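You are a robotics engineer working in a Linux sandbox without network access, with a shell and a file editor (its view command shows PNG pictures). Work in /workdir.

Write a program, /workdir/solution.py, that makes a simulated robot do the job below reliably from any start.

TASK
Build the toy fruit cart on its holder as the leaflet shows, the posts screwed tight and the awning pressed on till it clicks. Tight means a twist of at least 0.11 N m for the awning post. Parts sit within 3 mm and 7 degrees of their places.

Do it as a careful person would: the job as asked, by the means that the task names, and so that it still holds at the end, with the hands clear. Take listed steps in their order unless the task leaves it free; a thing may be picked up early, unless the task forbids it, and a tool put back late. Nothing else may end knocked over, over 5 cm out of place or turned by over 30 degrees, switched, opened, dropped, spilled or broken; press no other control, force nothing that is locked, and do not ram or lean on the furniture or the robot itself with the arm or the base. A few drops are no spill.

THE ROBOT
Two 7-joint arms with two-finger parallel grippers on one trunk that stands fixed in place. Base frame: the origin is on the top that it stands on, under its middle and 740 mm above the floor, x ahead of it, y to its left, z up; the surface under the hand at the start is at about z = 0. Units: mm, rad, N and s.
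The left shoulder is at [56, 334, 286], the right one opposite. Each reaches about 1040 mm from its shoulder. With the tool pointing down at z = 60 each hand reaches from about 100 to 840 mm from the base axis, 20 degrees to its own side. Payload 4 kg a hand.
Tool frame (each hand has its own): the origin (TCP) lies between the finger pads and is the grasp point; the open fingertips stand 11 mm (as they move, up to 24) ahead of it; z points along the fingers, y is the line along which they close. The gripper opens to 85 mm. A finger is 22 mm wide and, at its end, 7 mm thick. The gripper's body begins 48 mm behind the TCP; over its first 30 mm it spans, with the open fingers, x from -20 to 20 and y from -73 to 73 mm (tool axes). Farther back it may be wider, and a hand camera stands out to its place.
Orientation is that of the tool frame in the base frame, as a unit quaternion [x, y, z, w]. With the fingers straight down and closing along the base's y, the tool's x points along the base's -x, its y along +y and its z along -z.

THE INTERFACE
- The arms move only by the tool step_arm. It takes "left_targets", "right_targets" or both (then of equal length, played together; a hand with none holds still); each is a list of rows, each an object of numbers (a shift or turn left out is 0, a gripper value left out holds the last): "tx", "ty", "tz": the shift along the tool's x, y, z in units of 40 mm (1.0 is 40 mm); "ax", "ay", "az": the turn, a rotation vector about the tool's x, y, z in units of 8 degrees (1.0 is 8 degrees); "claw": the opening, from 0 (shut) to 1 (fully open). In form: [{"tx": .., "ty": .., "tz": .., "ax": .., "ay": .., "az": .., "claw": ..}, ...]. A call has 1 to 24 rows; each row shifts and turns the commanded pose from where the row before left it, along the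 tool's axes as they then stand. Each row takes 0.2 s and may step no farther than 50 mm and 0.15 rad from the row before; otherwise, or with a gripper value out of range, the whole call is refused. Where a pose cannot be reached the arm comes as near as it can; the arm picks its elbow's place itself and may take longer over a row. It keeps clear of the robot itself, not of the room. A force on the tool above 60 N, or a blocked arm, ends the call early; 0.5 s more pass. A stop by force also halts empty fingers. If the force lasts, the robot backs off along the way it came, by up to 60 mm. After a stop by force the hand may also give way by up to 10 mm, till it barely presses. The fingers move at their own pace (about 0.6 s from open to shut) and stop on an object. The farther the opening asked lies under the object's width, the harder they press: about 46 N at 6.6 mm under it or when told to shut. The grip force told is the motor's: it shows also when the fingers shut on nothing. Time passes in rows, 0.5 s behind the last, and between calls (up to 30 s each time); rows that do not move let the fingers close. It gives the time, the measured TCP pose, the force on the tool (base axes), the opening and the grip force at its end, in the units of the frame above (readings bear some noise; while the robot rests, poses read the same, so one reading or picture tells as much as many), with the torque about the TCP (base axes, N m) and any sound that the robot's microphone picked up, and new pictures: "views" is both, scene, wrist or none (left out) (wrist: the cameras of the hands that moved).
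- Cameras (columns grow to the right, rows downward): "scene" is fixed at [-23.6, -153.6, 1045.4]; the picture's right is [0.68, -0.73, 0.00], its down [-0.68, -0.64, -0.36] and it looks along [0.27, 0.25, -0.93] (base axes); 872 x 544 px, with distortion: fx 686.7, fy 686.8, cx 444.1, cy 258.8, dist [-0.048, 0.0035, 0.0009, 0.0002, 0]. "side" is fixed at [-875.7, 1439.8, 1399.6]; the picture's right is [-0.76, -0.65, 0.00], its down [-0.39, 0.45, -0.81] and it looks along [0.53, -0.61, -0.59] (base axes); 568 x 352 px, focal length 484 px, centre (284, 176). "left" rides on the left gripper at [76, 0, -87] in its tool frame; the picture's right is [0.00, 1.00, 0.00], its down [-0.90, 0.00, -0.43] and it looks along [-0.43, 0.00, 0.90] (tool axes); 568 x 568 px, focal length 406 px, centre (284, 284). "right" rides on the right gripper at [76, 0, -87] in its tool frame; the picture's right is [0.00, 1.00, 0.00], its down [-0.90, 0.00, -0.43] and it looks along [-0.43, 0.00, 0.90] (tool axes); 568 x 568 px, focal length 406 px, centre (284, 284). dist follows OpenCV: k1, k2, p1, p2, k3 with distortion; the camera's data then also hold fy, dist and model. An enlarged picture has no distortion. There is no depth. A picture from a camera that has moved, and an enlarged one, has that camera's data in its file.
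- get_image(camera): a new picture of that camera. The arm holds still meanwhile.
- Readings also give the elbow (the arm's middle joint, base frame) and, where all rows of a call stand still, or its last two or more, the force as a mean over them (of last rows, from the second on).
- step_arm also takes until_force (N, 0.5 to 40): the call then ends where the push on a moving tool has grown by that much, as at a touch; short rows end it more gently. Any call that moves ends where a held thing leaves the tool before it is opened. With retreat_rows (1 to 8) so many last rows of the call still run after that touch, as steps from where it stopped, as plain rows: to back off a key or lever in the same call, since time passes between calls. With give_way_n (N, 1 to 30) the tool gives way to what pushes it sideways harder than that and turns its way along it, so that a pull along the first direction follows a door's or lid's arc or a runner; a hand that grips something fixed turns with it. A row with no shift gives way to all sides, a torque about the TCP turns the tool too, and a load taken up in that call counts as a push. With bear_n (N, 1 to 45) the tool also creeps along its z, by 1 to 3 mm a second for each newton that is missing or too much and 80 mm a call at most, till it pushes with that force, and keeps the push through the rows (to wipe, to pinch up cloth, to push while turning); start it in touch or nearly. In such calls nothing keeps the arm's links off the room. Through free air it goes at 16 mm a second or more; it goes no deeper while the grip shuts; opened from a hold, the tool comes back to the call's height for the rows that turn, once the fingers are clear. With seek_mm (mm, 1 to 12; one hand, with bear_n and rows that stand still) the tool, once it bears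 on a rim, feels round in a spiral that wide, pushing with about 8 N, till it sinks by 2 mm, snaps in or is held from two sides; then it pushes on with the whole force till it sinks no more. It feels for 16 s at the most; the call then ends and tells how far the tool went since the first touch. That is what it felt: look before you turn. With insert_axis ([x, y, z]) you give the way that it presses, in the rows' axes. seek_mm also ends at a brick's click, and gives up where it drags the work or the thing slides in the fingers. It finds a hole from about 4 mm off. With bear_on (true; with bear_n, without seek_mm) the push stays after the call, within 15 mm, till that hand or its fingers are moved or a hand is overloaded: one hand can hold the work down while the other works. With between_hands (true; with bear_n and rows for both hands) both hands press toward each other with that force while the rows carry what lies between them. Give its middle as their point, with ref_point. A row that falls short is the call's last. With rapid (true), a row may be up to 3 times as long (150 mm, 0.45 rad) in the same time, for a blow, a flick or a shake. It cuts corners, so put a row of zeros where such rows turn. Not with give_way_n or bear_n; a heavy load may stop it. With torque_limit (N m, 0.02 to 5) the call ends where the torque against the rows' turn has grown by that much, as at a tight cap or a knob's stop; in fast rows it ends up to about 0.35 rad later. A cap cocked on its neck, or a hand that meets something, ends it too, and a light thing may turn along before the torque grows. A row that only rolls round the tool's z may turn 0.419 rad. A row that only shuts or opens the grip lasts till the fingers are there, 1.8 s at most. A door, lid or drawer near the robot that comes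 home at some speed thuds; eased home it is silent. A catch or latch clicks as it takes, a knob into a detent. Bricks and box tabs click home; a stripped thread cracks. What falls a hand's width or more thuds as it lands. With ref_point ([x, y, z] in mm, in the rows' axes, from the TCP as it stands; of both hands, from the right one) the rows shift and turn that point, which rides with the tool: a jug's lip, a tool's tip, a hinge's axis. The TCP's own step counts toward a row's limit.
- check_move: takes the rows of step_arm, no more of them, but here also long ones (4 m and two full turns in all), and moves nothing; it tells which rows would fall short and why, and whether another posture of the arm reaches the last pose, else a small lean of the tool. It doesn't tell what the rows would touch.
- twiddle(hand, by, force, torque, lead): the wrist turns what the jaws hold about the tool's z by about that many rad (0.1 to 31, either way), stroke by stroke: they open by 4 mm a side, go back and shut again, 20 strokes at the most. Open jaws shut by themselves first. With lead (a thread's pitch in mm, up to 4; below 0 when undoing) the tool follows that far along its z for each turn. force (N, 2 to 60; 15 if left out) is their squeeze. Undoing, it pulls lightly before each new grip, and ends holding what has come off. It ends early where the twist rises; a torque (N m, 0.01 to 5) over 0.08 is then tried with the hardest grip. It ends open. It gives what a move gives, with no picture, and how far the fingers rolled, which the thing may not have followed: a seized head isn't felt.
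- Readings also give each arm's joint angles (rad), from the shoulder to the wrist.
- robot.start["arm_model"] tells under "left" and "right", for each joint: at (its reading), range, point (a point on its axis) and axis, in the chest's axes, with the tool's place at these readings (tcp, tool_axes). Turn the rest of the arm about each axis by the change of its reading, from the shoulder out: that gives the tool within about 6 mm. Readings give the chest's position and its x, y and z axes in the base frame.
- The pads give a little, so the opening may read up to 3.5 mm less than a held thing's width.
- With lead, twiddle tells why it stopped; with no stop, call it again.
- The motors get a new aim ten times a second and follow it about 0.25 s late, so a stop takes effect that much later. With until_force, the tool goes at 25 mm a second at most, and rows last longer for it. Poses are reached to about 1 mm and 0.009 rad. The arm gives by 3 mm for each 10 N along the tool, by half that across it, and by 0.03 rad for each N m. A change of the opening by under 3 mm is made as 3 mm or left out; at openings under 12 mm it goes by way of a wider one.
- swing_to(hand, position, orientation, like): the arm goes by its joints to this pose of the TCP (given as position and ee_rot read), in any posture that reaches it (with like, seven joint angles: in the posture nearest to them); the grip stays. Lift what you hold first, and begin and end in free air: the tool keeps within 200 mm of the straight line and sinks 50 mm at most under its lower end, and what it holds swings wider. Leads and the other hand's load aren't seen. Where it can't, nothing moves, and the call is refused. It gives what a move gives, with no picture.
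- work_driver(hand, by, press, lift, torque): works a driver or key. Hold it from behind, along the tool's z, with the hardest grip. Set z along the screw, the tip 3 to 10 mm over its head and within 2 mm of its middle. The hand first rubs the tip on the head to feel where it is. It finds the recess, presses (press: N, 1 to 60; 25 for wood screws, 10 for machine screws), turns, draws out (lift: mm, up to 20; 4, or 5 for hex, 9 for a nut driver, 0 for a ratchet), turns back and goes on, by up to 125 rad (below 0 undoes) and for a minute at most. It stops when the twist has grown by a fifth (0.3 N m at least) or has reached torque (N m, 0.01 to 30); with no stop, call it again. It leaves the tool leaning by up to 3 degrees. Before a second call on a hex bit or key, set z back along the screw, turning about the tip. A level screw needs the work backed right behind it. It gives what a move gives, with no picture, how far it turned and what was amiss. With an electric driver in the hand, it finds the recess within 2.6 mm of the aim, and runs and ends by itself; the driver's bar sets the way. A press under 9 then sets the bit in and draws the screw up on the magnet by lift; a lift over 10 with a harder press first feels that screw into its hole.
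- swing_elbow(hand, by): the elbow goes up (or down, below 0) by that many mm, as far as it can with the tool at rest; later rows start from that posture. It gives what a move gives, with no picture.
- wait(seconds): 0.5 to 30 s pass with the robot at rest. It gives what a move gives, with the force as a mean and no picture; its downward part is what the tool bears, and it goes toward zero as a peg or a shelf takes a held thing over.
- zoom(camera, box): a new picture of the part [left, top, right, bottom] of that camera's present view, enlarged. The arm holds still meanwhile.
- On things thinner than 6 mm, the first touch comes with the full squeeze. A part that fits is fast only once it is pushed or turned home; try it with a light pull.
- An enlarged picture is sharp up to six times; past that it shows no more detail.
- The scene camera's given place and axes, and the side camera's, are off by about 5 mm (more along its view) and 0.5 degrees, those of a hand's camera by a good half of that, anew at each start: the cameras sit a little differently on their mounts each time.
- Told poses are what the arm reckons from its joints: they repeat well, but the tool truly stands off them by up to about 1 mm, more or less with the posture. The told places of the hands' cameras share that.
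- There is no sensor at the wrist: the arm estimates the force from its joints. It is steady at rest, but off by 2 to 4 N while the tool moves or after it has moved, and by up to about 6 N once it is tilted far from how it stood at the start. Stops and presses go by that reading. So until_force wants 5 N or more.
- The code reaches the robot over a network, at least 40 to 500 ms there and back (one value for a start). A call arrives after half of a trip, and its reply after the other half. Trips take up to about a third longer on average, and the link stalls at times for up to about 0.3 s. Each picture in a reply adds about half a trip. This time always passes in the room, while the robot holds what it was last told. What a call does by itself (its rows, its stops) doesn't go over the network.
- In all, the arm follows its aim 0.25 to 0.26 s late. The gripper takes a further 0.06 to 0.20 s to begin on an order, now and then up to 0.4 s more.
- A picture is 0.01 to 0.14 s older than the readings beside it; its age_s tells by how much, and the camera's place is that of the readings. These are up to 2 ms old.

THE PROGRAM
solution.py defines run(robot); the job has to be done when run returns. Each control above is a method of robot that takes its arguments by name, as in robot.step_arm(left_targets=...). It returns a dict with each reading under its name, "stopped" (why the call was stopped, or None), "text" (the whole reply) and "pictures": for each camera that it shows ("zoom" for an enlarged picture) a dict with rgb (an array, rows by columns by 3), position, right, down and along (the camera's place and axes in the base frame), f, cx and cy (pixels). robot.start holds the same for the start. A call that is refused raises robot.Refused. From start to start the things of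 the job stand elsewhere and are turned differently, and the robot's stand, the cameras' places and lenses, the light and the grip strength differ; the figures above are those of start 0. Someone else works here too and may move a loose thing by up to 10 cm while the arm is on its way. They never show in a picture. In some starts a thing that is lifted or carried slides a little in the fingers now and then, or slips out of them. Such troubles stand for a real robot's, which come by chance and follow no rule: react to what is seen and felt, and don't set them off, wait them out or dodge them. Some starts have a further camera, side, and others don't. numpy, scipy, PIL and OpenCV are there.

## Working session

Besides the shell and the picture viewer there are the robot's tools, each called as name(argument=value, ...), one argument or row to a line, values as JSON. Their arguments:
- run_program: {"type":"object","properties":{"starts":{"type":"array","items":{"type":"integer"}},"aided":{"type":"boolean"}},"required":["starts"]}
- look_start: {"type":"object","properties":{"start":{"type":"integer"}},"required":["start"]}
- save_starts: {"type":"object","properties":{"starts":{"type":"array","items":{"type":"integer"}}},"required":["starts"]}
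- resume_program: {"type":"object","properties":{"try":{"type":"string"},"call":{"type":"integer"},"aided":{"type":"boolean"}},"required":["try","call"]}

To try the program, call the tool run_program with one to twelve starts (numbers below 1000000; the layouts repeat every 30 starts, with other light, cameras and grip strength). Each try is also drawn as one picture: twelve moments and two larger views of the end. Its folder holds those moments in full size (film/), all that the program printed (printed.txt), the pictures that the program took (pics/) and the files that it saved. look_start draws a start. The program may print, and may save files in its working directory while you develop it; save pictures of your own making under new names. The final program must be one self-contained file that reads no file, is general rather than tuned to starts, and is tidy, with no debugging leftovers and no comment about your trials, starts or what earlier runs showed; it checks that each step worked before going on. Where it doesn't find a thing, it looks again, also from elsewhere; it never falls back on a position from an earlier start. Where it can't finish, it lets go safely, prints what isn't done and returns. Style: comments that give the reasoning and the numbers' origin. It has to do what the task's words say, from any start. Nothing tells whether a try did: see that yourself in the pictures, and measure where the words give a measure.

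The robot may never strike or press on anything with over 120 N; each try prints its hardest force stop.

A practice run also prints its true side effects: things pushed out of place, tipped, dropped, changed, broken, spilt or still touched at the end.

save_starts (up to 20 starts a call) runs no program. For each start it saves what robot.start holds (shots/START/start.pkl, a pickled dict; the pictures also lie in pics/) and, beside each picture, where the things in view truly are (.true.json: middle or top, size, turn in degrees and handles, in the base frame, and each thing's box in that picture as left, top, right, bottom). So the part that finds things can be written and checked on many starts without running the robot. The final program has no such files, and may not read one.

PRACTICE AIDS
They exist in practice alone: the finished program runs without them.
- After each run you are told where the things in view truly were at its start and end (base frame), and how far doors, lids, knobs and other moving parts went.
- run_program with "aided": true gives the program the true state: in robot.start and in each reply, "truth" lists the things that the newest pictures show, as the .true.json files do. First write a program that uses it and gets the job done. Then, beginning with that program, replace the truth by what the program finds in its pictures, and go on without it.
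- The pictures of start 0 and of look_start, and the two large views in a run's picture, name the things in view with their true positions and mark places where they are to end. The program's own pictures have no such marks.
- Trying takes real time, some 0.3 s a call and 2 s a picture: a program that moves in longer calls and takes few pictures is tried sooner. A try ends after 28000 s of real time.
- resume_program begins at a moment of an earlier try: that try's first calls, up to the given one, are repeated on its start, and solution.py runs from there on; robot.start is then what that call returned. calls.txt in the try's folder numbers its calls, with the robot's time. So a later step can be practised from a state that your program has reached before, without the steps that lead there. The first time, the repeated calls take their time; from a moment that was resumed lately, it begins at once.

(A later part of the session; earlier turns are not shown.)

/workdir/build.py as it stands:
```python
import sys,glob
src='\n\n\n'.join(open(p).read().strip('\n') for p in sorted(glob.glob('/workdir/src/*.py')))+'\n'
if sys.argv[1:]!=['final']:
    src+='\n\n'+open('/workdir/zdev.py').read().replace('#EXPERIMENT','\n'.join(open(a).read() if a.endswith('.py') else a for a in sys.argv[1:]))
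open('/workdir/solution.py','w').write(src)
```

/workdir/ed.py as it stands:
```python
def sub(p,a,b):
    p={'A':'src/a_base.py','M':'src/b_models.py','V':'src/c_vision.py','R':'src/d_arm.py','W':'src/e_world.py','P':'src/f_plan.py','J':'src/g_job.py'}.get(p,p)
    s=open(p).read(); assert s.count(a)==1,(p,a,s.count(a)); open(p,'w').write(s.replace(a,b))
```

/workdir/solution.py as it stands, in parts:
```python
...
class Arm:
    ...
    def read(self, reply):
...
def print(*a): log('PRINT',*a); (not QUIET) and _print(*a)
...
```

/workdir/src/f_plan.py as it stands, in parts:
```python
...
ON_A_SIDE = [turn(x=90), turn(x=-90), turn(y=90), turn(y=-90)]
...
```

```bash
cd /workdir && sed -n 380,700p src/g_job.py
```

```text
        """Pushes at a spot on a thing with the shut fingers, the hand leaning back. Tells whether it had room."""
        way = unit(move)
        side = shift(*spot) @ turn(z=math.degrees(math.atan2(way[1], way[0])))
        arms = sorted(self.arms, key=lambda arm: arm is not self.arm)
        for arm, lean, flip in product(arms, (24, 32, 16, 40, 8), (0, 180)):
            touch = side @ turn(y=-lean) @ shift(-11) @ turn(z=flip) @ DOWN @ shift(z=-tip_reach(0))
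            start, end = shift(*-25 * way) @ touch, shift(*move) @ touch
            obstacles = self.world.obstacles(arm, thing)
            if all(self.planner.room(arm, pose, 0, obstacles, (0,)) > 5 for pose in (start, end)):
                self.use(arm)
                arm.open_to(0)
                self.travel(start)
                self.checked(arm.line(shift(*-6 * way) @ touch, 4, until_force=10))
                arm.line(end, 1.5, until_force=8)
                self.checked(arm.line(start, 6))
                return True
        return False

    def tip_over(self, thing):
        """Pushes over a flat part that stands on an edge, if it has room to fall. Tells whether it did.

        Its weight passes its edge when its top has gone some 13 mm."""
        corners, others = carry(thing.pose, thing.shape.corners), self.world.seen(thing) + self.world.walls
        crest = corners[corners[:, 2] > thing.top - 10]
        middle = np.r_[crest[:, :2].mean(0), thing.top - 7]
        for face in UNDERSIDES.get(thing.name, []) if tilt(thing.pose) > 45 else []:
            normal = thing.pose[:3, :3] @ face
            way = unit(normal * (1, 1, 0))
            if (abs(normal[2]) < 0.7 and clearance([(thing.shape, shift(*25 * way) @ thing.pose)], others) > 0
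                    and self.push(thing, middle + way * ((crest - middle) @ way).min(), 25 * way)):
                return True
        return False

    def draw_out(self, thing):
        """Slides a thing that is hemmed in along the table: the fingertips grip it better than the table does."""
        plan = self.planner.drag(thing)
        if plan:
            arm, tool, move = plan
            self.use(arm)
            self.travel(lifted(tool, 25), 0)
            arm.line(lifted(tool, -6), 2, until_force=6)
            downward = {"bear_n": 10, "insert_axis": (-arm.aim[2, :3]).tolist()}
            arm.play([arm.aim] * 4, **downward)
            self.checked(arm.line(move @ arm.aim, 4, **downward))
            thing.pose = move @ thing.pose
            arm.rise(25, 5)

    # -- fitting

    def aim(self, step, hold):
        """Brings the part to just over its place, by a picture of both it and the cart. Returns its goal."""
        arm, thing = self.arm, self.arm.held
        spin = self.planner.goal_for(thing, hold, arm.grip, step, self.cart)
        if spin is None:
            raise Trouble(f"the {thing.name} cannot be fitted as it is held")
        clear = step.entry + step.skirt + 20       # it passes over the cart even if it slides down in the fingers
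        above = lifted(self.cart @ step.place @ spin, clear)
        obstacles = self.world.obstacles(arm)
        sides = [shift(*self.cart[:3, 1] * s * step.aside) @ lifted(above, rise) @ inv(arm.grip)
                 for rise in (0, 25, 50) for s in BOTH]
        sides.sort(key=lambda pose: (-clearance(arm.parts(pose), obstacles, 10), distance(pose, arm.pose)[0]))
        usable = (pose for pose in sides
                  if self.planner.reaches(arm, pose) and self.planner.route(arm, pose, arm.opening))
        for beside in islice(usable, 2):
            view = self.travel(beside, look=True)
            if self.see_load(view) and self.see_cart([view], step.guides):
                break
        else:
            raise Trouble(f"the {thing.name} or its place does not show as it should")
        goal = self.cart @ step.place @ spin
        self.checked(arm.line(lifted(goal, clear) @ inv(arm.grip), 12))
        reply = arm.line(lifted(goal, step.entry + 7) @ inv(arm.grip), 5, look=True, until_force=12)
        self.see_load(arm.view(self.checked(reply)))
        self.checked(arm.line(lifted(goal, step.entry + 3) @ inv(arm.grip), 3))
        return goal

    def wriggle(self, goal, height):
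        """Circles while the load sinks onto a rim at this height above its goal, so that it slips over."""
        arm = self.arm
        self.checked(arm.line(lifted(goal, height + 1) @ inv(arm.grip), 3))
        spiral = [shift(*carry(turn(z=40 * k), (min(0.4 + k / 18, 1.6), 0, height - 1 - k / 14))) for k in range(36)]
        self.checked(arm.play([step @ goal @ inv(arm.grip) for step in spiral + [shift(z=height - 4)]]))

    def went_along(self, goal, slack):
        """Has the load come down to this pose? One that catches at an end swings in the fingers before it is felt."""
        self.see_load(self.arm.view())
        off = untwist(inv(goal) @ self.arm.held.pose)
        return off[2] < slack + 1.5 and norm(off[3:5]) < 4

    def insert(self, step, goal, pecks):
        """Lowers the part into its place. Where it meets the rim, it is raised and tried a little to one side."""
        arm, slack = self.arm, FASTENED.get(step.name, 2.5)
        short = step.entry - 9 if step.name == "handle" else 0      # the handle goes over the stud first
        for count, peck in enumerate(islice(pecks, 5)):
            aim = shift(*self.cart[:3, :2] @ peck) @ goal
            if count:
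                self.checked(arm.rise(max(aim[2, 3] + step.entry + 3 - arm.held.pose[2, 3], 1), 2))
            if any(peck):
                self.checked(arm.line(lifted(aim, step.entry + 3) @ inv(arm.grip), 2))
            # The force reading is noisy, so that one stop alone proves nothing.
            if any(self.lower(lifted(aim, short)) < slack for _ in range(2)):
                break
        else:
            return False
        if short and self.went_along(lifted(aim, short - 2.5), slack):
            # Its eye has 0.5 mm of play on the square boss, and a miss would tip the cart before it is felt.
            self.wriggle(aim, 16.5)
            if not any(self.lower(aim, force) < slack for force in (6, 9)):
                return False
        return self.went_along(goal, slack)

    def screw(self, goal):
        """Turns the post down its stud until the twist has twice risen well past the task's 0.11 N m."""
        arm, thing = self.arm, self.arm.held
        (x, y), yaw, last_joint = thing.pose[:2, 3], heading(arm.pose @ DOWN), arm.last_joint
        arm.held, stops = None, 0
        arm.open_to(arm.held_width + 8)
        for _ in range(9):
            arm.unwind(over(x, y, arm.pose[2, 3], yaw), last_joint)     # the strokes drift off the axis
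            if stops == 2 or arm.opening < 3:       # tight, or no longer between the fingers
                break
            reply = arm.order(self.robot.twiddle, by=9, force=15, lead=1.25, torque=0.2)
            tight = "torque asked for" in (reply["stopped"] or "")
            stops = 0 if not tight else stops + 1 if reply["fingers rolled"] < 1 else 1
        arm.held, arm.grip = thing, inv(arm.pose) @ goal
        return stops == 2

    def press(self, home):
        """Bears down on the awning, harder and harder, until its catch is heard. Tells whether it was.

        `home` is the tool's pose when that is done. The fingers can slide 2 mm farther, down to the ridge."""
        arm, clicked = self.arm, False
        for force in (15, 22, 30, 38, 45, 45):
            reply = self.checked(arm.play([arm.aim] * 6, bear_n=force))
            clicked = any(sound in (reply.get("heard") or "") for sound in ("snap", "click"))
            if clicked:
                break
            if arm.pose[2, 3] < home[2, 3] - 5:
                self.checked(arm.rise(25, 3))
                raise Trouble("the awning gives way, so it is not on its posts")
        arm.play([arm.aim] * 6, bear_n=7)       # eases off, to just above the force reading's error
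        return clicked

    def bring(self, step, hold):
        """Carries the part from where it was grasped into its place. Returns that place."""
        arm, pecks = self.arm, cycle(PECKS)
        self.lift()
        for _ in range(4):
            goal = self.aim(step, hold)
            if self.insert(step, goal, pecks):
                return goal
            short = bottom(arm.held.shape, lifted(goal, step.entry + 8)) - bottom(arm.held.shape, arm.held.pose)
            self.checked(arm.rise(max(short, 5), 3))
        raise Trouble(f"the {step.name} does not go in")

    def fit(self, number):
        """Does one of the leaflet's steps, or something towards it."""
        step = STEPS[number]
        loose = [thing for thing in self.world.named(step.name) if not thing.on_cart]
        started = [thing for thing in loose if step.name in FASTENED and self.in_place(thing, step, step.entry - 5)]
        (_, hold), thing = min([(self.direct_hold(thing, thing.pose, step, self.arm), thing)
                                for thing in started or [thing for thing in loose if self.in_the_way(thing)] or loose],
                               key=lambda option: option[0][0])
        # With the hand leaning far, the camera sees the cart too flatly: a part is rather taken anew elsewhere.
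        if hold is None or abs(hold.lean) > 32 and not thing.laid_at:
            return self.move_aside(thing, step)
        if not self.take(thing, hold):
            return
        goal = self.place_of(thing, step) if started else self.bring(step, hold)
        fast = step.name not in FASTENED or (self.screw(goal) if step.name == "post" else self.press(hold.tool(goal)))
        seated = self.sits_right(thing, step, [self.let_go(RELEASE)])
        # A second look decides about a part that does not show well from here.
        if not (fast and (seated or self.sits_right(thing, step, self.look_at_cart()))):
            thing.lost = True
            raise Trouble(f"the {thing.name} is not home")
        thing.step = number

    # -- the whole

    def in_the_way(self, thing):
        """Is it a loose part that lies where the cart is to stand?"""
        return (thing.name in GRIPS and not thing.on_cart
                and clearance([(thing.shape, thing.pose)], [(CART_ZONE, self.cart)]) < 4)

    def steps_to_do(self):
        return sorted(set(range(len(STEPS))) - {thing.step for thing in self.world.things})

    def look_at_cart(self):
        """Measures the cart in pictures from both its sides, and returns them."""
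        fitted = [thing for thing in self.world.things if thing.on_cart]
        top = max([thing.top for thing in fitted] + [60])
        poses = (self.cart @ turn(z=90 * s) @ shift(-0.45 * top - 35, 0, top + 60) @ DOWN for s in BOTH)
        views = [self.travel(pose, 85, look=True) for pose in poses if self.can_look_from(pose)]
        # The sign is judged by the awning: so high up, half a degree of error at the chassis makes over 1 mm.
        names = {thing.name for thing in fitted}
        self.see_cart(views, tuple(sorted(names & {"awning"} or names & {"chassis", "deck"} or {"holder"})))
        return views

    def inspect(self):
        """Checks the parts that only lie on the cart and are not yet shut in, and returns the pictures.

        What has shifted counts as loose."""
        fitted = [thing for thing in self.world.things if thing.on_cart]
        shut = max((thing.step + (thing.name in FASTENED) for thing in fitted if thing.name in (*LIDS, *FASTENED)),
                   default=0)
        free = [thing for thing in fitted if thing.step >= shut]
        views = self.look_at_cart() if free else []
        for thing in free:
            if views and not self.sits_right(thing, STEPS[thing.step], views):
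                thing.step, thing.lost = None, True
        self.find_lost()
        return views

    def true_up(self, views):
        """Pushes a wheel set or the handle back into line, if one is adrift. Tells whether it did.

        Screwing shakes them about within their play, which adds to that of the chassis on the holder's pins.
        They are brought midway between the middle lines of holder and chassis."""
        holder = self.world.named("holder")[0]
        base = measure(holder.shape, holder.pose, views, self.world.seen(holder), FIXED, (3, 2, 1))
        if base.share < CROWDED or not self.see_cart(views, ("chassis", "deck")):
            return False
        for thing in self.world.things:
            if thing.name in PLAY and thing.nudges < 2:
                fit = measure(thing.shape, thing.pose, views, self.world.seen(thing), ON_CART, (4, 2, 1))
                offs = [carry(inv(frame) @ fit.pose, thing.shape.middle)[1] for frame in (base.pose, self.cart)]
                if fit.share > CROWDED and max(np.abs(offs)) > ADRIFT:
                    thing.pose, thing.nudges = fit.pose, thing.nudges + 1
                    (spot, half_width, lever), move = PLAY[thing.name], -np.mean(offs) * self.cart[:3, 1]
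                    if self.push(thing, carry(thing.pose, spot) - half_width * unit(move), lever * move):
                        return True
        return False

    def find_lost(self):
        for thing in self.world.things:
            if thing.lost:
                self.find_again(thing)
                for number in self.steps_to_do():
                    if STEPS[number].name == thing.name not in FASTENED and self.in_place(thing, STEPS[number]):
                        thing.step = number

    def put_down(self):
        """Frees the hand."""
        arm, thing = self.arm, self.arm.held
        if thing:
            attitudes = [turn()] + LYING.get(thing.name, []) + HEAD_DOWN.get(thing.name, [])
            place = self.spot_for(thing, arm, arm.grip, arm.opening + 10, attitudes)
            if place is None:
                raise Trouble(f"there is no room to put the {thing.name} down")
            self.set_down(place)

    def advance(self):
        """Does the next thing that needs doing. Tells whether there is no more to do."""
        self.put_down()
        self.find_lost()
        to_do = self.steps_to_do()
        if self.unsure or not to_do or STEPS[to_do[0]].name in LIDS:
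            views = self.inspect()
            self.unsure, to_do = False, self.steps_to_do()
            if views and all(post.on_cart for post in self.world.named("post")) and self.true_up(views):
                self.unsure = True
                return False
            if not to_do:
                # What is shut in cannot be fitted anew, but it is told of if it shows to be out of place.
                for thing in self.world.things if views else ():
                    if thing.name in PLAY and not self.sits_right(thing, STEPS[thing.step], views):
                        thing.step = None
                return True
        thing = next(filter(self.in_the_way, self.world.things), None)
        if thing and (thing.name != STEPS[to_do[0]].name or to_do[0] == 0):
            self.move_aside(thing)
        else:
            self.fit(to_do[0])
        return False

    def work(self):
        troubles = 0
        for _ in range(ROUNDS):
            try:
                if self.advance():
                    return
            except (Trouble, self.robot.Refused) as trouble:
                print("Trouble:", trouble)
                troubles, self.unsure = troubles + 1, True
                if troubles == PATIENCE:
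                    break
        raise Trouble("too much went wrong")

    def build(self):
        self.survey()
        for arm in reversed(self.arms):
            self.use(arm)
            self.calibrate()
        self.work()

    def stand_back(self):
        """Puts down what the hand holds, if need be right where it is, and takes the hand away."""
        arm = self.arm

        def give_up_load():
            if arm.held:
                arm.line(lifted(arm.pose, 25 - arm.pose[2, 3]), 5, until_force=6)
                self.let_go(10)

        for action in (self.put_down, give_up_load, self.park) if arm else ():
            try:
                action()
            except (Trouble, self.robot.Refused) as trouble:
                print("Trouble:", trouble)


def run(robot):
    job = Job(robot)
    try:
        job.build()
    except (Trouble, robot.Refused) as trouble:
        print("Stopped:", trouble)
    job.stand_back()
    undone = [STEPS[number].name for number in job.steps_to_do()]
    print("Not in place: " + ", ".join(undone) if undone else "The cart is built.")
```

```bash
cd /workdir && python3 - <<'E'
from ed import sub
sub('P','''"wheels": ON_A_SIDE[:2], "handle": ON_A_SIDE[2:],
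''','''"wheels": ON_A_SIDE[:2],
''')
E
grep -n -A1 "^LYING" src/f_plan.py; python3 build.py final; awk 'length>120' solution.py | head; wc solution.py; python3 -m pyflakes solution.py 2>&1 | head; grep -n -i "log(\|debug\|pickle\|open(\|imwrite\|truth\|start [0-9]\|trial\|earlier run" solution.py | head; sed -n 1,235p solution.py
```

```text
87:LYING = {"post": [turn(y=-90)], "sign": ON_A_SIDE[:2], "wheels": ON_A_SIDE[:2],
88-         "purple": ON_A_SIDE, "orange": ON_A_SIDE, "green": ON_A_SIDE}
  2245  14800 117561 solution.py
python3.13: No module named pyflakes
404:    return np.log(rgb[:, ::2] / rgb[:, 1:2])
439:        red, green, blue = np.moveaxis(np.log(relative + 0.05), -1, 0)[..., None]
440:        light = np.log(relative.mean(-1, keepdims=True) + 0.01)
593:    def votes(self, place, trials):
594:        """How well the picture supports each row of `trials`, where place(row) is the model's pose."""
602:        columns = np.clip(2 * trials @ slopes + worth.shape[1] / 2, 0, worth.shape[1] - 1).astype(int)
661:            trials = np.zeros((21 ** 3, 6))
662:            trials[:, loosest] = list(product(np.linspace(-1.3, 1.3, 21), repeat=3))
663:            likely = np.exp(-0.05 * np.square(trials).sum(1))
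664:            x = sigma * trials[np.argmax(likely * sum(edges.votes(place, sigma * trials) for edges in sets))]
"""Builds the toy fruit cart on its holder.

The leaflet's order is: chassis, two wheel sets, handle, deck, two posts, three punnets, awning, sign.

Every thing of the job has a model made of convex solids. A thing is found by its paints and then measured
by fitting the model's edges to a hand camera's picture. One arm works at a time while the other is parked.
Each part is looked at before it is grasped, measured in the fingers in the same picture as the cart (so that
the errors of arm and camera cancel), lowered by touch, and measured once more after it is let go. What was
moved or dropped is searched for, set upright if need be, and taken anew; what has strayed within its play on
the cart is pushed back into line.
"""

import math
from functools import cached_property, lru_cache
from itertools import cycle, islice, product
from typing import NamedTuple

import cv2
import numpy as np
from numpy.linalg import inv, norm
from scipy.spatial import ConvexHull, cKDTree
from scipy.spatial.transform import Rotation


# ---------------------------------------------------------------- poses
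# A pose is a 4 x 4 matrix. Lengths are in mm, angles in degrees unless a name says otherwise.

def shift(x=0.0, y=0.0, z=0.0):
    pose = np.eye(4)
    pose[:3, 3] = x, y, z
    return pose


def turn(x=0.0, y=0.0, z=0.0):
    """The rotation with this rotation vector."""
    pose = np.eye(4)
    pose[:3, :3] = cv2.Rodrigues(np.radians([x, y, z]))[0]
    return pose


def twist(six):
    return shift(*six[:3]) @ turn(*six[3:])


def untwist(pose):
    return np.r_[pose[:3, 3], Rotation.from_matrix(pose[:3, :3]).as_rotvec(degrees=True)]


def lifted(pose, by):
    return shift(z=by) @ pose


def distance(a, b):
    """How far apart two poses are, in mm and in degrees."""
    return norm(a[:3, 3] - b[:3, 3]), norm(untwist(inv(a) @ b)[3:])


def between(start, goal, mm, degrees):
    """Poses on the straight way from start to goal, in steps of at most so many mm and degrees."""
    count = math.ceil(max(*np.divide(distance(start, goal), (mm, degrees)), 1e-3))
    way = untwist(inv(start) @ goal)
    return [start @ twist(way * (k + 1) / count) for k in range(count)]


def carry(pose, points):
    return np.asarray(points, float) @ pose[:3, :3].T + pose[:3, 3]


def unit(vectors):
    return vectors / np.maximum(norm(vectors, axis=-1, keepdims=True), 1e-9)


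def heading(pose):
    return math.degrees(math.atan2(pose[1, 0], pose[0, 0]))


def angle_between(a, b):
    return math.degrees(math.acos(np.clip(np.dot(unit(np.asarray(a)), unit(np.asarray(b))), -1, 1)))


def tilt(pose):
    return angle_between(pose[:3, 2], (0, 0, 1))


DOWN = turn(y=180)      # the tool's fingers straight down, closing along the base's y


def over(x, y, z, yaw):
    """The tool's pose at this place, with the fingers down."""
    return shift(x, y, z) @ turn(z=yaw) @ DOWN


# ---------------------------------------------------------------- solids

class Solid:
    """A convex solid of one paint, less some convex holes."""

    def __init__(self, points, paint=None, holes=()):
        self.hull = ConvexHull(points)
        self.corners = self.hull.points[self.hull.vertices]
        self.planes = np.unique(self.hull.equations.round(5), axis=0)
        self.middle = (self.corners.min(0) + self.corners.max(0)) / 2
        self.radius = norm(self.corners - self.middle, axis=1).max()
        self.paint = paint
        self.holes = [Solid(hole) for hole in holes]

    def edges(self, spacing):
        """Points along the edges, each as a row: place, direction, and the normals of its two faces."""
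        hull, rows = self.hull, []
        normals = hull.equations[:, :3]
        for face, (corners, neighbours) in enumerate(zip(hull.simplices, hull.neighbors)):
            for k, other in enumerate(neighbours):
                if other > face and normals[face] @ normals[other] < 0.9999:
                    a, b = hull.points[np.delete(corners, k)]
                    count = max(1, round(norm(b - a) / spacing))
                    rest = np.r_[unit(b - a), normals[face], normals[other]]
                    rows += [np.r_[a + (b - a) * (i + 0.5) / count, rest] for i in range(count)]
        return rows + [row for hole in self.holes for row in hole.edges(spacing)]

    def span(self, eye, rays, swell=0.0):
        """How far along each ray it enters and leaves the solid, and the faces there."""
        normals = self.planes[:, :3]
        slope = rays @ normals.T
        slope[np.abs(slope) < 1e-9] = 1e-9
        far = (swell - normals @ eye - self.planes[:, 3]) / slope
        entering, leaving = np.where(slope < 0, far, -np.inf), np.where(slope > 0, far, np.inf)
        return entering.max(1), leaving.min(1), normals[entering.argmax(1)], normals[leaving.argmin(1)]

    def gap(self, points):
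        """A lower bound of each point's distance from the solid; below 0 inside."""
        return (points @ self.planes[:, :3].T + self.planes[:, 3]).max(1)


class Shape:
    """A rigid thing made of solids."""

    def __init__(self, *solids, spacing=6):
        self.solids, self.spacing = solids, spacing
        self.corners = np.vstack([solid.corners for solid in solids])
        self.middle = (self.corners.min(0) + self.corners.max(0)) / 2
        self.radius = norm(self.corners - self.middle, axis=1).max()

    @cached_property
    def edges(self):
        return np.array([row for solid in self.solids for row in solid.edges(self.spacing)])

    @cached_property
    def skin(self):
        """Corners and edge points, thinned out, for telling distances."""
        points = np.vstack([self.corners, self.edges[:, :3]])
        return points[np.unique((points / max(3, self.spacing)).round(), axis=0, return_index=True)[1]]

    def cast(self, eye, rays, swell=0.0):
        """What unit rays from the eye meet first: distance (inf for nothing), normal and paint."""
        far = np.full(len(rays), np.inf)
        normal, paint = np.zeros((len(rays), 3)), np.full(len(rays), "", "U8")
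        for solid in self.solids:
            to = solid.middle - eye
            near = np.flatnonzero(to @ to - (rays @ to) ** 2 < (solid.radius + 2 * swell + 0.1) ** 2)
            if not len(near):
                continue
            enter, leave, face, _ = solid.span(eye, rays[near], swell)
            for hole in solid.holes:
                start, end, _, wall = hole.span(eye, rays[near], 0.02 + swell)
                inside = (start <= enter) & (enter < end)
                enter, face = np.where(inside, end, enter), np.where(inside[:, None], -wall, face)
            first = (enter < leave) & (enter > 0) & (enter < far[near])
            hit = near[first]
            far[hit], normal[hit], paint[hit] = enter[first], face[first], solid.paint or ""
        return far, normal, paint

    def gap(self, points, within=40.0):
        """The least distance of any of the points from the shape, up to `within`."""
        least = within
        points = points[norm(points - self.middle, axis=1) < self.radius + within]
        for solid in self.solids:
            near = points[norm(points - solid.middle, axis=1) < solid.radius + least]
            if len(near):
                least = min(least, solid.gap(near).min())
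        return least


def joined(members):
    """One shape made of some (shape, pose)."""
    return Shape(*[Solid(carry(pose, solid.corners), solid.paint, [carry(pose, hole.corners) for hole in solid.holes])
                   for shape, pose in members for solid in shape.solids], spacing=members[0][0].spacing)


def bottom(shape, pose):
    return carry(pose, shape.corners)[:, 2].min()


def clearance(these, those, within=30.0):
    """The least distance between two lists of (shape, pose), up to `within`; below 0 where they overlap."""
    for a, pose_a in these:
        for b, pose_b in those:
            if norm(carry(pose_a, a.middle) - carry(pose_b, b.middle)) < a.radius + b.radius + within:
                within = a.gap(carry(inv(pose_a) @ pose_b, b.skin), within)
                within = b.gap(carry(inv(pose_b) @ pose_a, a.skin), within)
                if within < -5:
                    return within
    return within


def block(x, y, z, corner=0.0):
    """Corner points of a box with rounded upright edges. A single number stands for -it to +it."""
    (x0, x1), (y0, y1), z = [sorted(v) if np.ndim(v) else (-v, v) for v in (x, y, z)]
    arc = np.radians(np.linspace(0, 90, 5 if corner else 1))
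    return np.array([(cx - sx * corner * (1 - math.cos(a)), cy - sy * corner * (1 - math.sin(a)), h)
                     for cx, sx in ((x0, -1), (x1, 1)) for cy, sy in ((y0, -1), (y1, 1))
                     for a in arc for h in z])


def turned(profile, at=(0, 0, 0), sides=24):
    """Corner points of an upright body of revolution with this profile of (radius, height)."""
    around = np.linspace(0, 2 * np.pi, sides, endpoint=False)
    return np.array([(r * math.cos(a), r * math.sin(a), h) for r, h in profile for a in around]) + at


def rod(radius, z0, z1, x=0.0, chamfer=0.0):
    profile = [(radius, z0), (radius, z1 - chamfer), (radius - chamfer, z1)]
    return turned(profile, (x, 0, 0))


def ball(radius, at):
    return turned([(radius * math.cos(a), radius * math.sin(a)) for a in np.radians(np.arange(-80, 81, 20))], at, 18)


def extruded(outline, axis, ends):
    """Corner points of a prism along this axis (0 or 1) with an outline of (other axis, height)."""
    return np.array([(end, a, h) if axis == 0 else (a, end, h) for a, h in outline for end in ends], float)


# ---------------------------------------------------------------- the kit
# Sizes were fitted to close-up pictures of the parts; as the edges are bevelled, heights come out
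```

```bash
cd /workdir && python3 - <<'E'
import ast,collections
src=open('solution.py').read(); t=ast.parse(src)
defs=[]
for n in ast.walk(t):
    if isinstance(n,(ast.FunctionDef,ast.ClassDef)): defs.append(n.name)
    if isinstance(n,ast.Import): defs+= [a.asname or a.name for a in n.names]
    if isinstance(n,ast.ImportFrom): defs+= [a.asname or a.name for a in n.names]
for n in t.body:
    if isinstance(n,ast.Assign):
        for x in ast.walk(n):
            if isinstance(x,ast.Name) and isinstance(x.ctx,ast.Store): defs.append(x.id)
use=collections.Counter()
for n in ast.walk(t):
    if isinstance(n,ast.Name) and isinstance(n.ctx,ast.Load): use[n.id]+=1
    if isinstance(n,ast.Attribute) and isinstance(n.ctx,ast.Load): use[n.attr]+=1
print('unused defs',[d for d in set(defs) if not use[d] and not d.startswith('__')])
st={n.attr for n in ast.walk(t) if isinstance(n,ast.Attribute) and isinstance(n.ctx,ast.Store)}
print('unused attrs',[a for a in st if not use[a]])
for f in ast.walk(t):
    if isinstance(f,ast.FunctionDef):
        s={x.id for x in ast.walk(f) if isinstance(x,ast.Name) and isinstance(x.ctx,ast.Store)}|{a.arg for a in f.args.args}
        l={x.id for x in ast.walk(f) if isinstance(x,ast.Name) and isinstance(x.ctx,ast.Load)}
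        u=s-l-{'_','self'}
        if u: print(f.name,u)
E
sed -n 235,640p solution.py
```

```text
unused defs ['run']
unused attrs []
# Sizes were fitted to close-up pictures of the parts; as the edges are bevelled, heights come out
# up to a millimetre short. Each part's frame has x along the cart (the handle end is at -x) and
# z up from its underside; a wheel set's is in the middle of its axle.

BOTH = (-1, 1)


def holder_shape():
    return Shape(Solid(block(99.6, 21.6, (0, 4)), "grey"), Solid(block(119.6, 10.6, (0, 4)), "grey"),
                 *[Solid(block((s * 11.2, s * 36.8), 19.8, (4, 15.6)), "grey") for s in BOTH],
                 Solid(rod(3.1, 15.6, 25, -24), "steel"), Solid(rod(2.1, 15.6, 25, 24), "steel"),
                 *[Solid(rod(4.1, 4, 6.6, s * 111.1, 1), "steel") for s in BOTH], spacing=2.5)


def chassis_shape():
    def wall(ends):
        notches = [extruded([(x - wide, 20.5), (x + wide, 20.5), (x + 4.1, low), (x - 4.1, low)], 1, ends)
                   for x in (-50, 50) for wide, low in ((5.9, 17.4), (4.1, 10.5))]
        return Solid(block(84.9, ends, (4.3, 20.5)), "blue", notches)

    return Shape(Solid(block(93.1, 29, (0, 4.3), 4.1), "blue", [rod(4.6, 0, 4.3, -24), rod(3.6, 0, 4.3, 24)]),
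                 wall((25.3, 28.8)), wall((-25.3, -28.8)),
                 Solid(rod(8, 4.3, 20.8, 80), "blue"), Solid(block((-84.5, -75.5), 4.5, (4.3, 20.8)), "blue"),
                 *[Solid(rod(3.9, 20.8, 40.6, s * 80, 1), "steel") for s in BOTH], spacing=2.5)


def wheel_shape():
    def across(profile, paint, sides=24):
        return Solid(carry(turn(x=90), turned(profile, sides=sides)), paint)

    tyre = [(22.9, 31), (24.9, 33), (24.9, 39.1), (22.9, 41.1)]
    return Shape(across([(6.2, -19.3), (6.2, 19.3)], "red"), across([(2.9, -31), (2.9, 31)], "steel"),
                 *[across([(r, s * h) for r, h in tyre], "red", 36) for s in BOTH],
                 *[across([(20.2, s * 41.1), (20.2, s * 41.3)], "spokes", 36) for s in BOTH], spacing=2)


def handle_shape():
    return Shape(Solid(block(10.9, 10.9, (0, 14.8), 4), "yellow", [block(4.9, 4.9, (0, 14.8))]),
                 Solid(block((-51.1, -10.9), 5.45, (0, 11.3)), "yellow"),
                 Solid(block((-77, -51.1), 22, (0, 11.3), 8), "yellow", [block((-70, -58), 15, (0, 11.3))]),
                 spacing=1.5)


def deck_shape():
    pockets = [block((x - 20.8, x + 20.8), 22.8, (4.2, 9)) for x in (-44, 0, 44)]
    return Shape(Solid(block(92.9, 29, (0, 4.2), 4), "white", [rod(4.6, 0, 4.2, s * 80) for s in BOTH]),
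                 Solid(block(67.9, 26, (4.2, 9)), "white", pockets), spacing=2.5)


def post_shape():
    return Shape(Solid(rod(10.8, 0, 16.6), "yellow"), Solid(rod(8, 16.6, 98.8), "yellow"),
                 Solid(rod(3.8, 98.8, 108.8, 0, 0.7), "yellow"), spacing=2)


def punnet_shape(fruit):
    return Shape(Solid(block(19.9, 22, (0, 7), 1), "crate"), Solid(block(20.4, 22.4, (7, 18), 1), "crate"),
                 *[Solid(ball(8.6, (a * 9.25, b * 10, 21.5)), fruit) for a in BOTH for b in BOTH], spacing=1.5)


def awning_shape():
    solids = [Solid(block(92.9, 11.9, (14.3, 20.8)), "red", [rod(4.5, 14.3, 20.8, s * 79.9) for s in BOTH]),
              Solid(block(34.9, 9.9, (20.8, 34.4), 3), "red", [block(15.5, 2.9, (20.8, 34.4))])]
    cuts = np.linspace(-92.9, 92.9, 10)
    for s in BOTH:
        slope = [(s * 11.9, 20.8), (s * 45, 6.8), (s * 45, 3.8), (s * 11.9, 17.8)]
        for k in range(9):
            paint = "white" if k % 2 else "red"
            solids += [Solid(extruded(slope, 0, cuts[k:k + 2]), paint),
                       Solid(block(cuts[k:k + 2], (s * 42.5, s * 45), (0, 5.8)), paint)]
    return Shape(*solids, spacing=2.5)


def sign_shape():
    return Shape(Solid(carry(turn(x=90), block(28.8, (13.9, 41.1), 2.5, 5.2)), "cream"),
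                 Solid(block(15, 2.5, (0, 13.9)), "cream"), spacing=1.5)


def wheel_rest_shape():
    cheeks = [Solid(block((x - 5.3, x + 5.3), 11, (4, 30)), "tan") for x in (-48, -22.5, 22.5, 48)]
    beds = [Solid(block((x - 7.5, x + 7.5), 11, (4, 19.5)), "tan") for x in (-35.2, 35.2)]
    return Shape(Solid(block(65, 27, (0, 4), 3), "tan"), *cheeks, *beds, spacing=3)


def sign_rest_shape():
    return Shape(Solid(block(30, 22, (0, 14), 3), "tan", [block(16, 3.2, (4, 14))]), spacing=2)


def leaflet_shape():
    """The printed board, and behind it the room that its prop takes up."""
    return Shape(Solid(extruded([(-96, 0), (-94, 0), (38, 264), (36, 265)], 0, (-210, 210)), "print"),
                 Solid(extruded([(-92, 0), (97, 0), (38, 260)], 0, (-209, 209))), spacing=8)


def carton_shape():
    return Shape(Solid(block(120, 65, (0, 110)), "card"), spacing=8)


SHAPES = {"holder": holder_shape(), "chassis": chassis_shape(), "wheels": wheel_shape(), "handle": handle_shape(),
          "deck": deck_shape(), "post": post_shape(), "awning": awning_shape(), "sign": sign_shape(),
          "purple": punnet_shape("purple"), "orange": punnet_shape("orange"), "green": punnet_shape("green"),
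          "wheel rest": wheel_rest_shape(), "sign rest": sign_rest_shape(),
          "leaflet": leaflet_shape(), "carton": carton_shape()}


# ---------------------------------------------------------------- the gripper

def tip_reach(opening):
    """How far the fingertips stand ahead of the TCP: they swing on links 57 mm long."""
    return math.sqrt(57 ** 2 - (opening / 2 - 6.5) ** 2) - 33


@lru_cache(maxsize=None)
def finger_shape(opening):
    """Both fingers in the tool frame: pad, the bone behind it, and the linkage."""
    tip, half, solids = tip_reach(opening), opening / 2, []
    for s in BOTH:
        linkage = np.r_[block(16, (s * (half + 1), s * (half + 33)), (tip - 48, tip - 37)),
                        block(20, (s * 6, s * 72), (-88, -62))]
        solids += [Solid(block(11, (s * half, s * (half + 7)), (tip - 38, tip))),
                   Solid(block(8, (s * (half + 7), s * (half + 14)), (tip - 40, tip - 6))), Solid(linkage)]
    return Shape(*solids, spacing=3)


# Palm, wrist, the box on its back, the camera with its bracket, and the wrist's own camera housing.
HAND_BODY = Shape(Solid(np.r_[block(20, 24, (-48, -50)), block(20, 42, (-75, -98))]), Solid(rod(39, -330, -98)),
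                  Solid(block((-57, -30), 17, (-122, -83))), Solid(block((63, 101), 15, (-118, -83))),
                  Solid(block((35, 70), 8, (-126, -103))), Solid(block((30, 83), 46, (-175, -133))), spacing=10)

# The robot's mast: its foot, the bracket on it, and the pole that leans back.
MAST = Shape(Solid(rod(50, 0, 75)), Solid(block((-115, 62), 28, (75, 112))),
             Solid(np.r_[turned([(22, 110)], (-3, 0, 0)), turned([(22, 760)], (-155, 0, 0))]), spacing=10)

# An arm's base with its shoulder; and the upper arm, which stands upright while that arm is parked.
COLUMN = Shape(Solid(rod(48, 0, 190), "white"),
               Solid(turned([(48, 190), (72, 240), (72, 335), (58, 400)]), "white"), spacing=10)
PARKED_ARM = Shape(Solid(rod(70, 380, 760)), spacing=15)

# The robot refuses to bring a hand within about 8 mm of that base: plans keep 12 mm off.
COLUMN_GUARD = Shape(Solid(rod(60, 0, 190)), Solid(turned([(60, 187), (84, 237), (84, 337), (70, 402)])), spacing=10)


# ---------------------------------------------------------------- pictures

# How each colour looks beside the table's brown: ln(red / green), ln(blue / green) and
# ln(brightness), then the spread of the two ratios and that of the brightness.
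COLOURS = {"table": (0.0, 0.0, -0.1, 0.045, 0.45), "tan": (0.01, -0.16, -0.07, 0.045, 0.4),
           "card": (0.11, -0.27, -0.1, 0.07, 0.45), "grey": (-0.2, 0.22, -0.15, 0.045, 0.3),
           "white": (-0.16, 0.14, 0.5, 0.045, 0.25), "cream": (-0.08, -0.03, 0.4, 0.045, 0.25),
           "black": (-0.08, 0.09, -1.3, 0.08, 0.35), "blue": (-0.5, 0.66, -0.1, 0.15, 0.55),
           "red": (0.9, 0.08, -0.35, 0.19, 0.55), "yellow": (0.03, -0.95, -0.05, 0.2, 0.55),
           "purple": (0.28, 0.8, -0.3, 0.14, 0.55), "green": (-0.8, -0.55, -0.4, 0.18, 0.55),
           "orange": (0.35, -0.5, 0.0, 0.09, 0.4)}
MIXED_PAINTS = {"steel": ("grey", "white", "cream"), "spokes": ("yellow", "red", "orange"),
                "crate": ("card", "tan"), "card": ("card", "tan"), "wood": ("table", "tan"),
                "print": ("white", "grey")}
# What else a paint may look like: with the light full on it, and in the shade.
GLARE = {"cream": ("white",)}
SHADE = {"cream": ("tan",), "tan": ("table",), "crate": ("table",), "white": ("grey",)}


@lru_cache(maxsize=None)
def colours_of(paint, glare=False, shade=False):
    """1 for each of COLOURS that the paint may show."""
    shown = MIXED_PAINTS.get(paint, (paint,)) + GLARE.get(paint, ()) * glare + SHADE.get(paint, ()) * shade
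    return np.array([colour in shown for colour in COLOURS], np.float32)


def hue_of(rgb):
    """ln(red / green) and ln(blue / green) of each pixel."""
    return np.log(rgb[:, ::2] / rgb[:, 1:2])


class View:
    """A picture with its pinhole camera.

    `masks` are (shape, pose) of what rides in front of it, and `hue` is the table's as this camera shows it."""

    def __init__(self, picture, camera, masks=(), hue=None):
        rgb = np.asarray(picture["rgb"])
        self.f, self.centre = picture["f"], np.array([picture["cx"], picture["cy"]])
        if "dist" in picture:
            cx, cy = self.centre - 0.5
            lens = np.array([[self.f, 0, cx], [0, picture.get("fy", self.f), cy], [0, 0, 1]])
            plain = np.array([[self.f, 0, cx], [0, self.f, cy], [0, 0, 1]])
            rgb = cv2.undistort(rgb, lens, np.asarray(picture["dist"], float), None, plain)
        self.rgb = cv2.GaussianBlur(rgb.astype(np.float32), (0, 0), 0.8)
        self.size = np.array(rgb.shape[1::-1])
        self.camera, self.masks, self.hue, self.beside = camera, list(masks), hue, {}

    def ahead(self):
        """The colours that show where the table lies before the robot."""
        over_table = np.all(np.abs(self.on_level(self.grid, 0) - (300, 0, 0)) < (350, 520, 1), axis=-1)
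        return self.sample(self.rgb, self.grid)[over_table] + 1

    @cached_property
    def table(self):
        """The table's colour, which serves as the white card. Where too little of it shows, it is of middling grey."""
        pixels = self.ahead()
        brown = pixels[np.all(np.abs(hue_of(pixels) - self.hue) < 0.12, axis=1)]
        return np.median(brown, 0) if len(brown) > 1000 else 117 * np.exp(np.insert(self.hue, 1, 0))

    def shares(self, rgb):
        """How far each pixel belongs to each of COLOURS, along a new last axis."""
        relative = (rgb / self.table).astype(np.float32)
        red, green, blue = np.moveaxis(np.log(relative + 0.05), -1, 0)[..., None]
        light = np.log(relative.mean(-1, keepdims=True) + 0.01)
        a, b, level, spread, light_spread = np.array(list(COLOURS.values()), np.float32).T
        burnt = (rgb[..., :1] > 250) & (rgb[..., 1:2] < 250)      # an overexposed red may truly be any higher
        red = np.where(burnt, np.maximum(red, green + a), red)
        off = ((red - green - a) ** 2 + (blue - green - b) ** 2) / spread ** 2 + ((light - level) / light_spread) ** 2
        likely = (1 + off / 8) ** -6 * (0.1 / spread) ** 2
        return likely / (likely.sum(-1, keepdims=True) + 3e-4)

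    @cached_property
    def grid(self):
        """Every third pixel's place; the searches work at this size."""
        return np.stack(np.meshgrid(*[np.arange(1.5, length, 3) for length in self.size]), -1)

    @cached_property
    def grid_shares(self):
        """The shares at the grid's pixels. Small gaps in a colour, such as lettering, are painted over."""
        return cv2.morphologyEx(self.shares(self.sample(self.rgb, self.grid)), cv2.MORPH_CLOSE, np.ones((3, 3)))

    def free(self, things):
        """1 for the grid's pixels that neither the masks nor these (shape, pose) cover, else 0."""
        free = np.ones(self.grid.shape[:2], np.float32)
        for shape, pose in self.masks + list(things):
            key = id(shape), pose.tobytes()
            if key not in self.beside:
                far, _ = cast_all([(shape, pose)], self.camera[:3, 3], self.rays(self.grid.reshape(-1, 2)), 1.5)
                self.beside[key] = np.isinf(far).reshape(free.shape)
            free *= self.beside[key]
        return free

    def project(self, points):
        local = carry(inv(self.camera), points)
        return self.centre + self.f * local[..., :2] / np.maximum(local[..., 2:], 1.0)

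    def inside(self, pixels, border=0.0):
        return np.all((pixels > border) & (pixels < self.size - border), axis=-1)

    def rays(self, pixels):
        flat = (np.asarray(pixels, float) - self.centre) / self.f
        return unit(np.concatenate([flat, np.ones_like(flat[..., :1])], -1)) @ self.camera[:3, :3].T

    def on_level(self, pixels, z):
        rays, eye = self.rays(pixels), self.camera[:3, 3]
        return eye + rays * (z - eye[2]) / np.minimum(rays[..., 2:], -1e-3)

    def mm_per_pixel(self, points):
        return norm(points - self.camera[:3, 3], axis=-1) / self.f

    @staticmethod
    def sample(image, pixels):
        """Values at pixel places (the first pixel's middle is at 0.5, 0.5); 0 outside."""
        at = np.clip(pixels - 0.5, -9, 9999).astype(np.float32)
        return cv2.remap(image, at[..., 0], at[..., 1], cv2.INTER_LINEAR)


def balance(views):
    """Finds the table's hue in one camera's wide views, and returns it: each camera has a colour cast of its own.

    The table fills over half of what lies ahead, so that the median is near its hue."""
    hues = hue_of(np.vstack([view.ahead() for view in views]))
    hue = np.median(hues[norm(hues - np.median(hues, 0), axis=1) < 0.1], 0)
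    for view in views:
        view.hue = hue
    return hue


def cast_all(things, eye, rays, swell=0.0):
    """Distance and paint of the first of some (shape, pose) that each ray meets."""
    far, paint = np.full(len(rays), np.inf), np.full(len(rays), "", "U8")
    for shape, pose in things:
        length, _, met = shape.cast(carry(inv(pose), eye), rays @ pose[:3, :3], swell)
        first = length < far
        far[first], paint[first] = length[first], met[first]
    return far, paint


# ---------------------------------------------------------------- measuring a thing by its edges

def visible_edges(shape, pose, view, others=()):
    """The model's edge points that the view should show.

    Two rays pass each point, a hair to either side. The edge shows where nothing lies before it
    and the rays meet different paints or different faces. Returns the points (in the shape's
    frame), the edges' normals in the picture, and the paints behind and ahead of each normal."""
    eye = carry(inv(pose), view.camera[:3, 3])
    points, along, face_a, face_b = np.split(shape.edges, 4, axis=1)
    sight = points - eye
    front_a, front_b = (face_a * sight).sum(1) < 0, (face_b * sight).sum(1) < 0
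    keep = (front_a != front_b) | ((face_a * face_b).sum(1) < 0.85)
    keep &= view.inside(view.project(carry(pose, points)), 6)
    slant = norm(np.cross(unit(sight), along), axis=1)
    keep &= slant > 0.2                                             # an edge seen end-on has no normal
    points, along, sight, slant = points[keep], along[keep], sight[keep], slant[keep]
    far, aside = norm(sight, axis=1), unit(np.cross(sight, along))
    rays = [unit(sight + side * 0.15 * aside) for side in (-1, 1)]
    (far_a, face_a, paint_a), (far_b, face_b, paint_b) = [shape.cast(eye, ray) for ray in rays]
    far_a, far_b = np.minimum(far_a, 1e4), np.minimum(far_b, 1e4)
    step = np.abs(((rays[0] * far_a[:, None] - rays[1] * far_b[:, None]) * face_a).sum(1))
    keep = (paint_a != paint_b) | ((paint_a != "") & (((face_a * face_b).sum(1) < 0.85) | (step > 1.0)))
    keep &= (np.maximum(far_a, far_b) > far - 0.5) & (np.abs(np.minimum(far_a, far_b) - far) < 3.2 / slant)
    points, aside, along, far, paint_a, paint_b = [v[keep] for v in (points, aside, along, far, paint_a, paint_b)]

    # Other things hide some of the points, and lend their paint to the background of others.
    world, eye = carry(pose, points), view.camera[:3, 3]
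    rays = unit(world - eye)
    hidden = cast_all(view.masks, eye, rays, 1.5)[0] < far
    if others:
        hidden |= cast_all(others, eye, rays, 0.6)[0] < far - 2.5
        behind = cast_all(others, eye, rays)[1]
        paint_a, paint_b = np.where(paint_a == "", behind, paint_a), np.where(paint_b == "", behind, paint_b)
    pixels = view.project(world)
    tangent = unit(view.project(carry(pose, points + 0.1 * along)) - pixels)
    normal = tangent[:, ::-1] * (1, -1)
    normal *= np.sign(((view.project(carry(pose, points + 0.1 * aside)) - pixels) * normal).sum(1))[:, None]
    return [v[~hidden] for v in (points, normal, paint_a, paint_b)]


class Edges:
    """A model's edges, each paired with the best edge across it in the picture, within `reach` mm.

    An edge in the picture is a peak of the colour's slope. It is the better the more the colours
    to its sides are the expected paints, and the nearer it lies."""

    def __init__(self, shape, pose, view, others, reach):
        self.view = view
        self.points, self.normal, paint_a, paint_b = visible_edges(shape, pose, view, others)
        self.outline = paint_a != paint_b
        world = carry(pose, self.points)
        self.scale, self.found = view.mm_per_pixel(world), view.project(world)
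        self.expected, self.weight = self.found, np.zeros(len(world))
        if not len(world):
            return
        reach = max(reach / np.median(self.scale), 2.0)
        steps = np.arange(-math.ceil(reach) - 2.5, math.ceil(reach) + 3, 0.5)
        rgb = view.sample(view.rgb, self.found[:, None] + steps[:, None] * self.normal[:, None])
        slope = norm(rgb[:, 5:-3] - rgb[:, 3:-5], axis=2)
        shares = view.shares(rgb)

        def like(paints, other):
            """How like these paints the colours are; where there is none, how unlike the other side's."""
            own, rest = [np.einsum("nlc,nc->nl", shares, np.array([colours_of(name, True, shade) for name in names]))
                         for names, shade in ((paints, True), (other, False))]
            return np.where(paints[:, None] == "", 1 - rest, own)

        behind, ahead = like(paint_a, paint_b)[:, :-8], like(paint_b, paint_a)[:, 8:]
        worth = (slope / (slope + 6) * (0.15 + 0.85 * behind) * (0.15 + 0.85 * ahead))[:, 1:-1]
        worth *= (slope[:, 1:-1] >= slope[:, :-2]) & (slope[:, 1:-1] > slope[:, 2:])
        rows, best = np.arange(len(world)), (worth * np.exp(-0.5 * (steps[5:-5] / reach) ** 2)).argmax(1)
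        before, peak, after = [slope[rows, best + k] for k in range(3)]
        fine = np.clip(0.25 * (after - before) / np.maximum(2 * peak - before - after, 1e-3), -0.25, 0.25)
        self.found = self.found + (steps[5 + best] + fine)[:, None] * self.normal
        self.worth = (worth * np.where(self.outline, 1.0, 0.5)[:, None]).astype(np.float32)
        self.weight = self.worth[rows, best]

    def votes(self, place, trials):
        """How well the picture supports each row of `trials`, where place(row) is the model's pose."""
        if not len(self.points):
            return 0.0
        moved = [self.view.project(carry(place(0.1 * step), self.points)) for step in np.eye(6)]
        slopes = [((pixels - self.expected) * self.normal).sum(1) / 0.1 for pixels in moved]
        slack = max(1, round(2 / np.median(self.scale)))        # a millimetre, in the half pixels of `worth`
        worth = cv2.blur(cv2.dilate(self.worth, np.ones((1, 2 * slack + 1))), (2 * slack + 1, 1))
        worth[:, [0, -1]] = 0
        columns = np.clip(2 * trials @ slopes + worth.shape[1] / 2, 0, worth.shape[1] - 1).astype(int)
        return worth[np.arange(len(worth)), columns].sum(1)

    def misses(self, pose):
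        """By how many mm each edge of the model at this pose misses its partner."""
        return ((self.view.project(carry(pose, self.points)) - self.found) * self.normal).sum(1) * self.scale

    def borne_out(self, pose):
        """For each edge of the outline: does the picture show it?"""
        near = np.abs(self.misses(pose)) < np.maximum(0.7, 1.3 * self.scale)
        return (near & (self.weight > 0.2))[self.outline]

    def closeness(self, pose):
        return self.weight * np.exp(-(self.misses(pose) / np.maximum(0.4, 0.7 * self.scale)) ** 2)


def least_squares(residuals, weights, tolerance, sigma, start):
    """Gauss-Newton with a Cauchy loss of this tolerance and a prior of these sigmas about zero."""
    x = np.array(start, float)
    for _ in range(4):
        error = residuals(x)
        slopes = np.stack([(residuals(x + 0.01 * step) - error) / 0.01 for step in np.eye(len(x))], 1)
        weighted = slopes.T * weights / (1 + (error / tolerance) ** 2)
        information = weighted @ slopes + np.diag(np.asarray(sigma, float) ** -2)
        x -= np.linalg.solve(information, weighted @ error + x / np.square(sigma))
    return x


def edge_weights(sets):
    """Neighbouring edges err alike, so that a view counts as 40 edges that are good to 0.6 pixels, or 0.25 mm."""
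    return np.concatenate([edges.weight * 40 / max(edges.weight.sum(), 40) / np.maximum(0.25, 0.6 * edges.scale) ** 2
                           for edges in sets])


class Fit(NamedTuple):
    pose: np.ndarray
    count: int          # of the outline's points, that the pictures bear out
    share: float        # the same, as a share of those that should show
    score: float        # how many edges of any kind match, and how closely: tells rival poses apart
```

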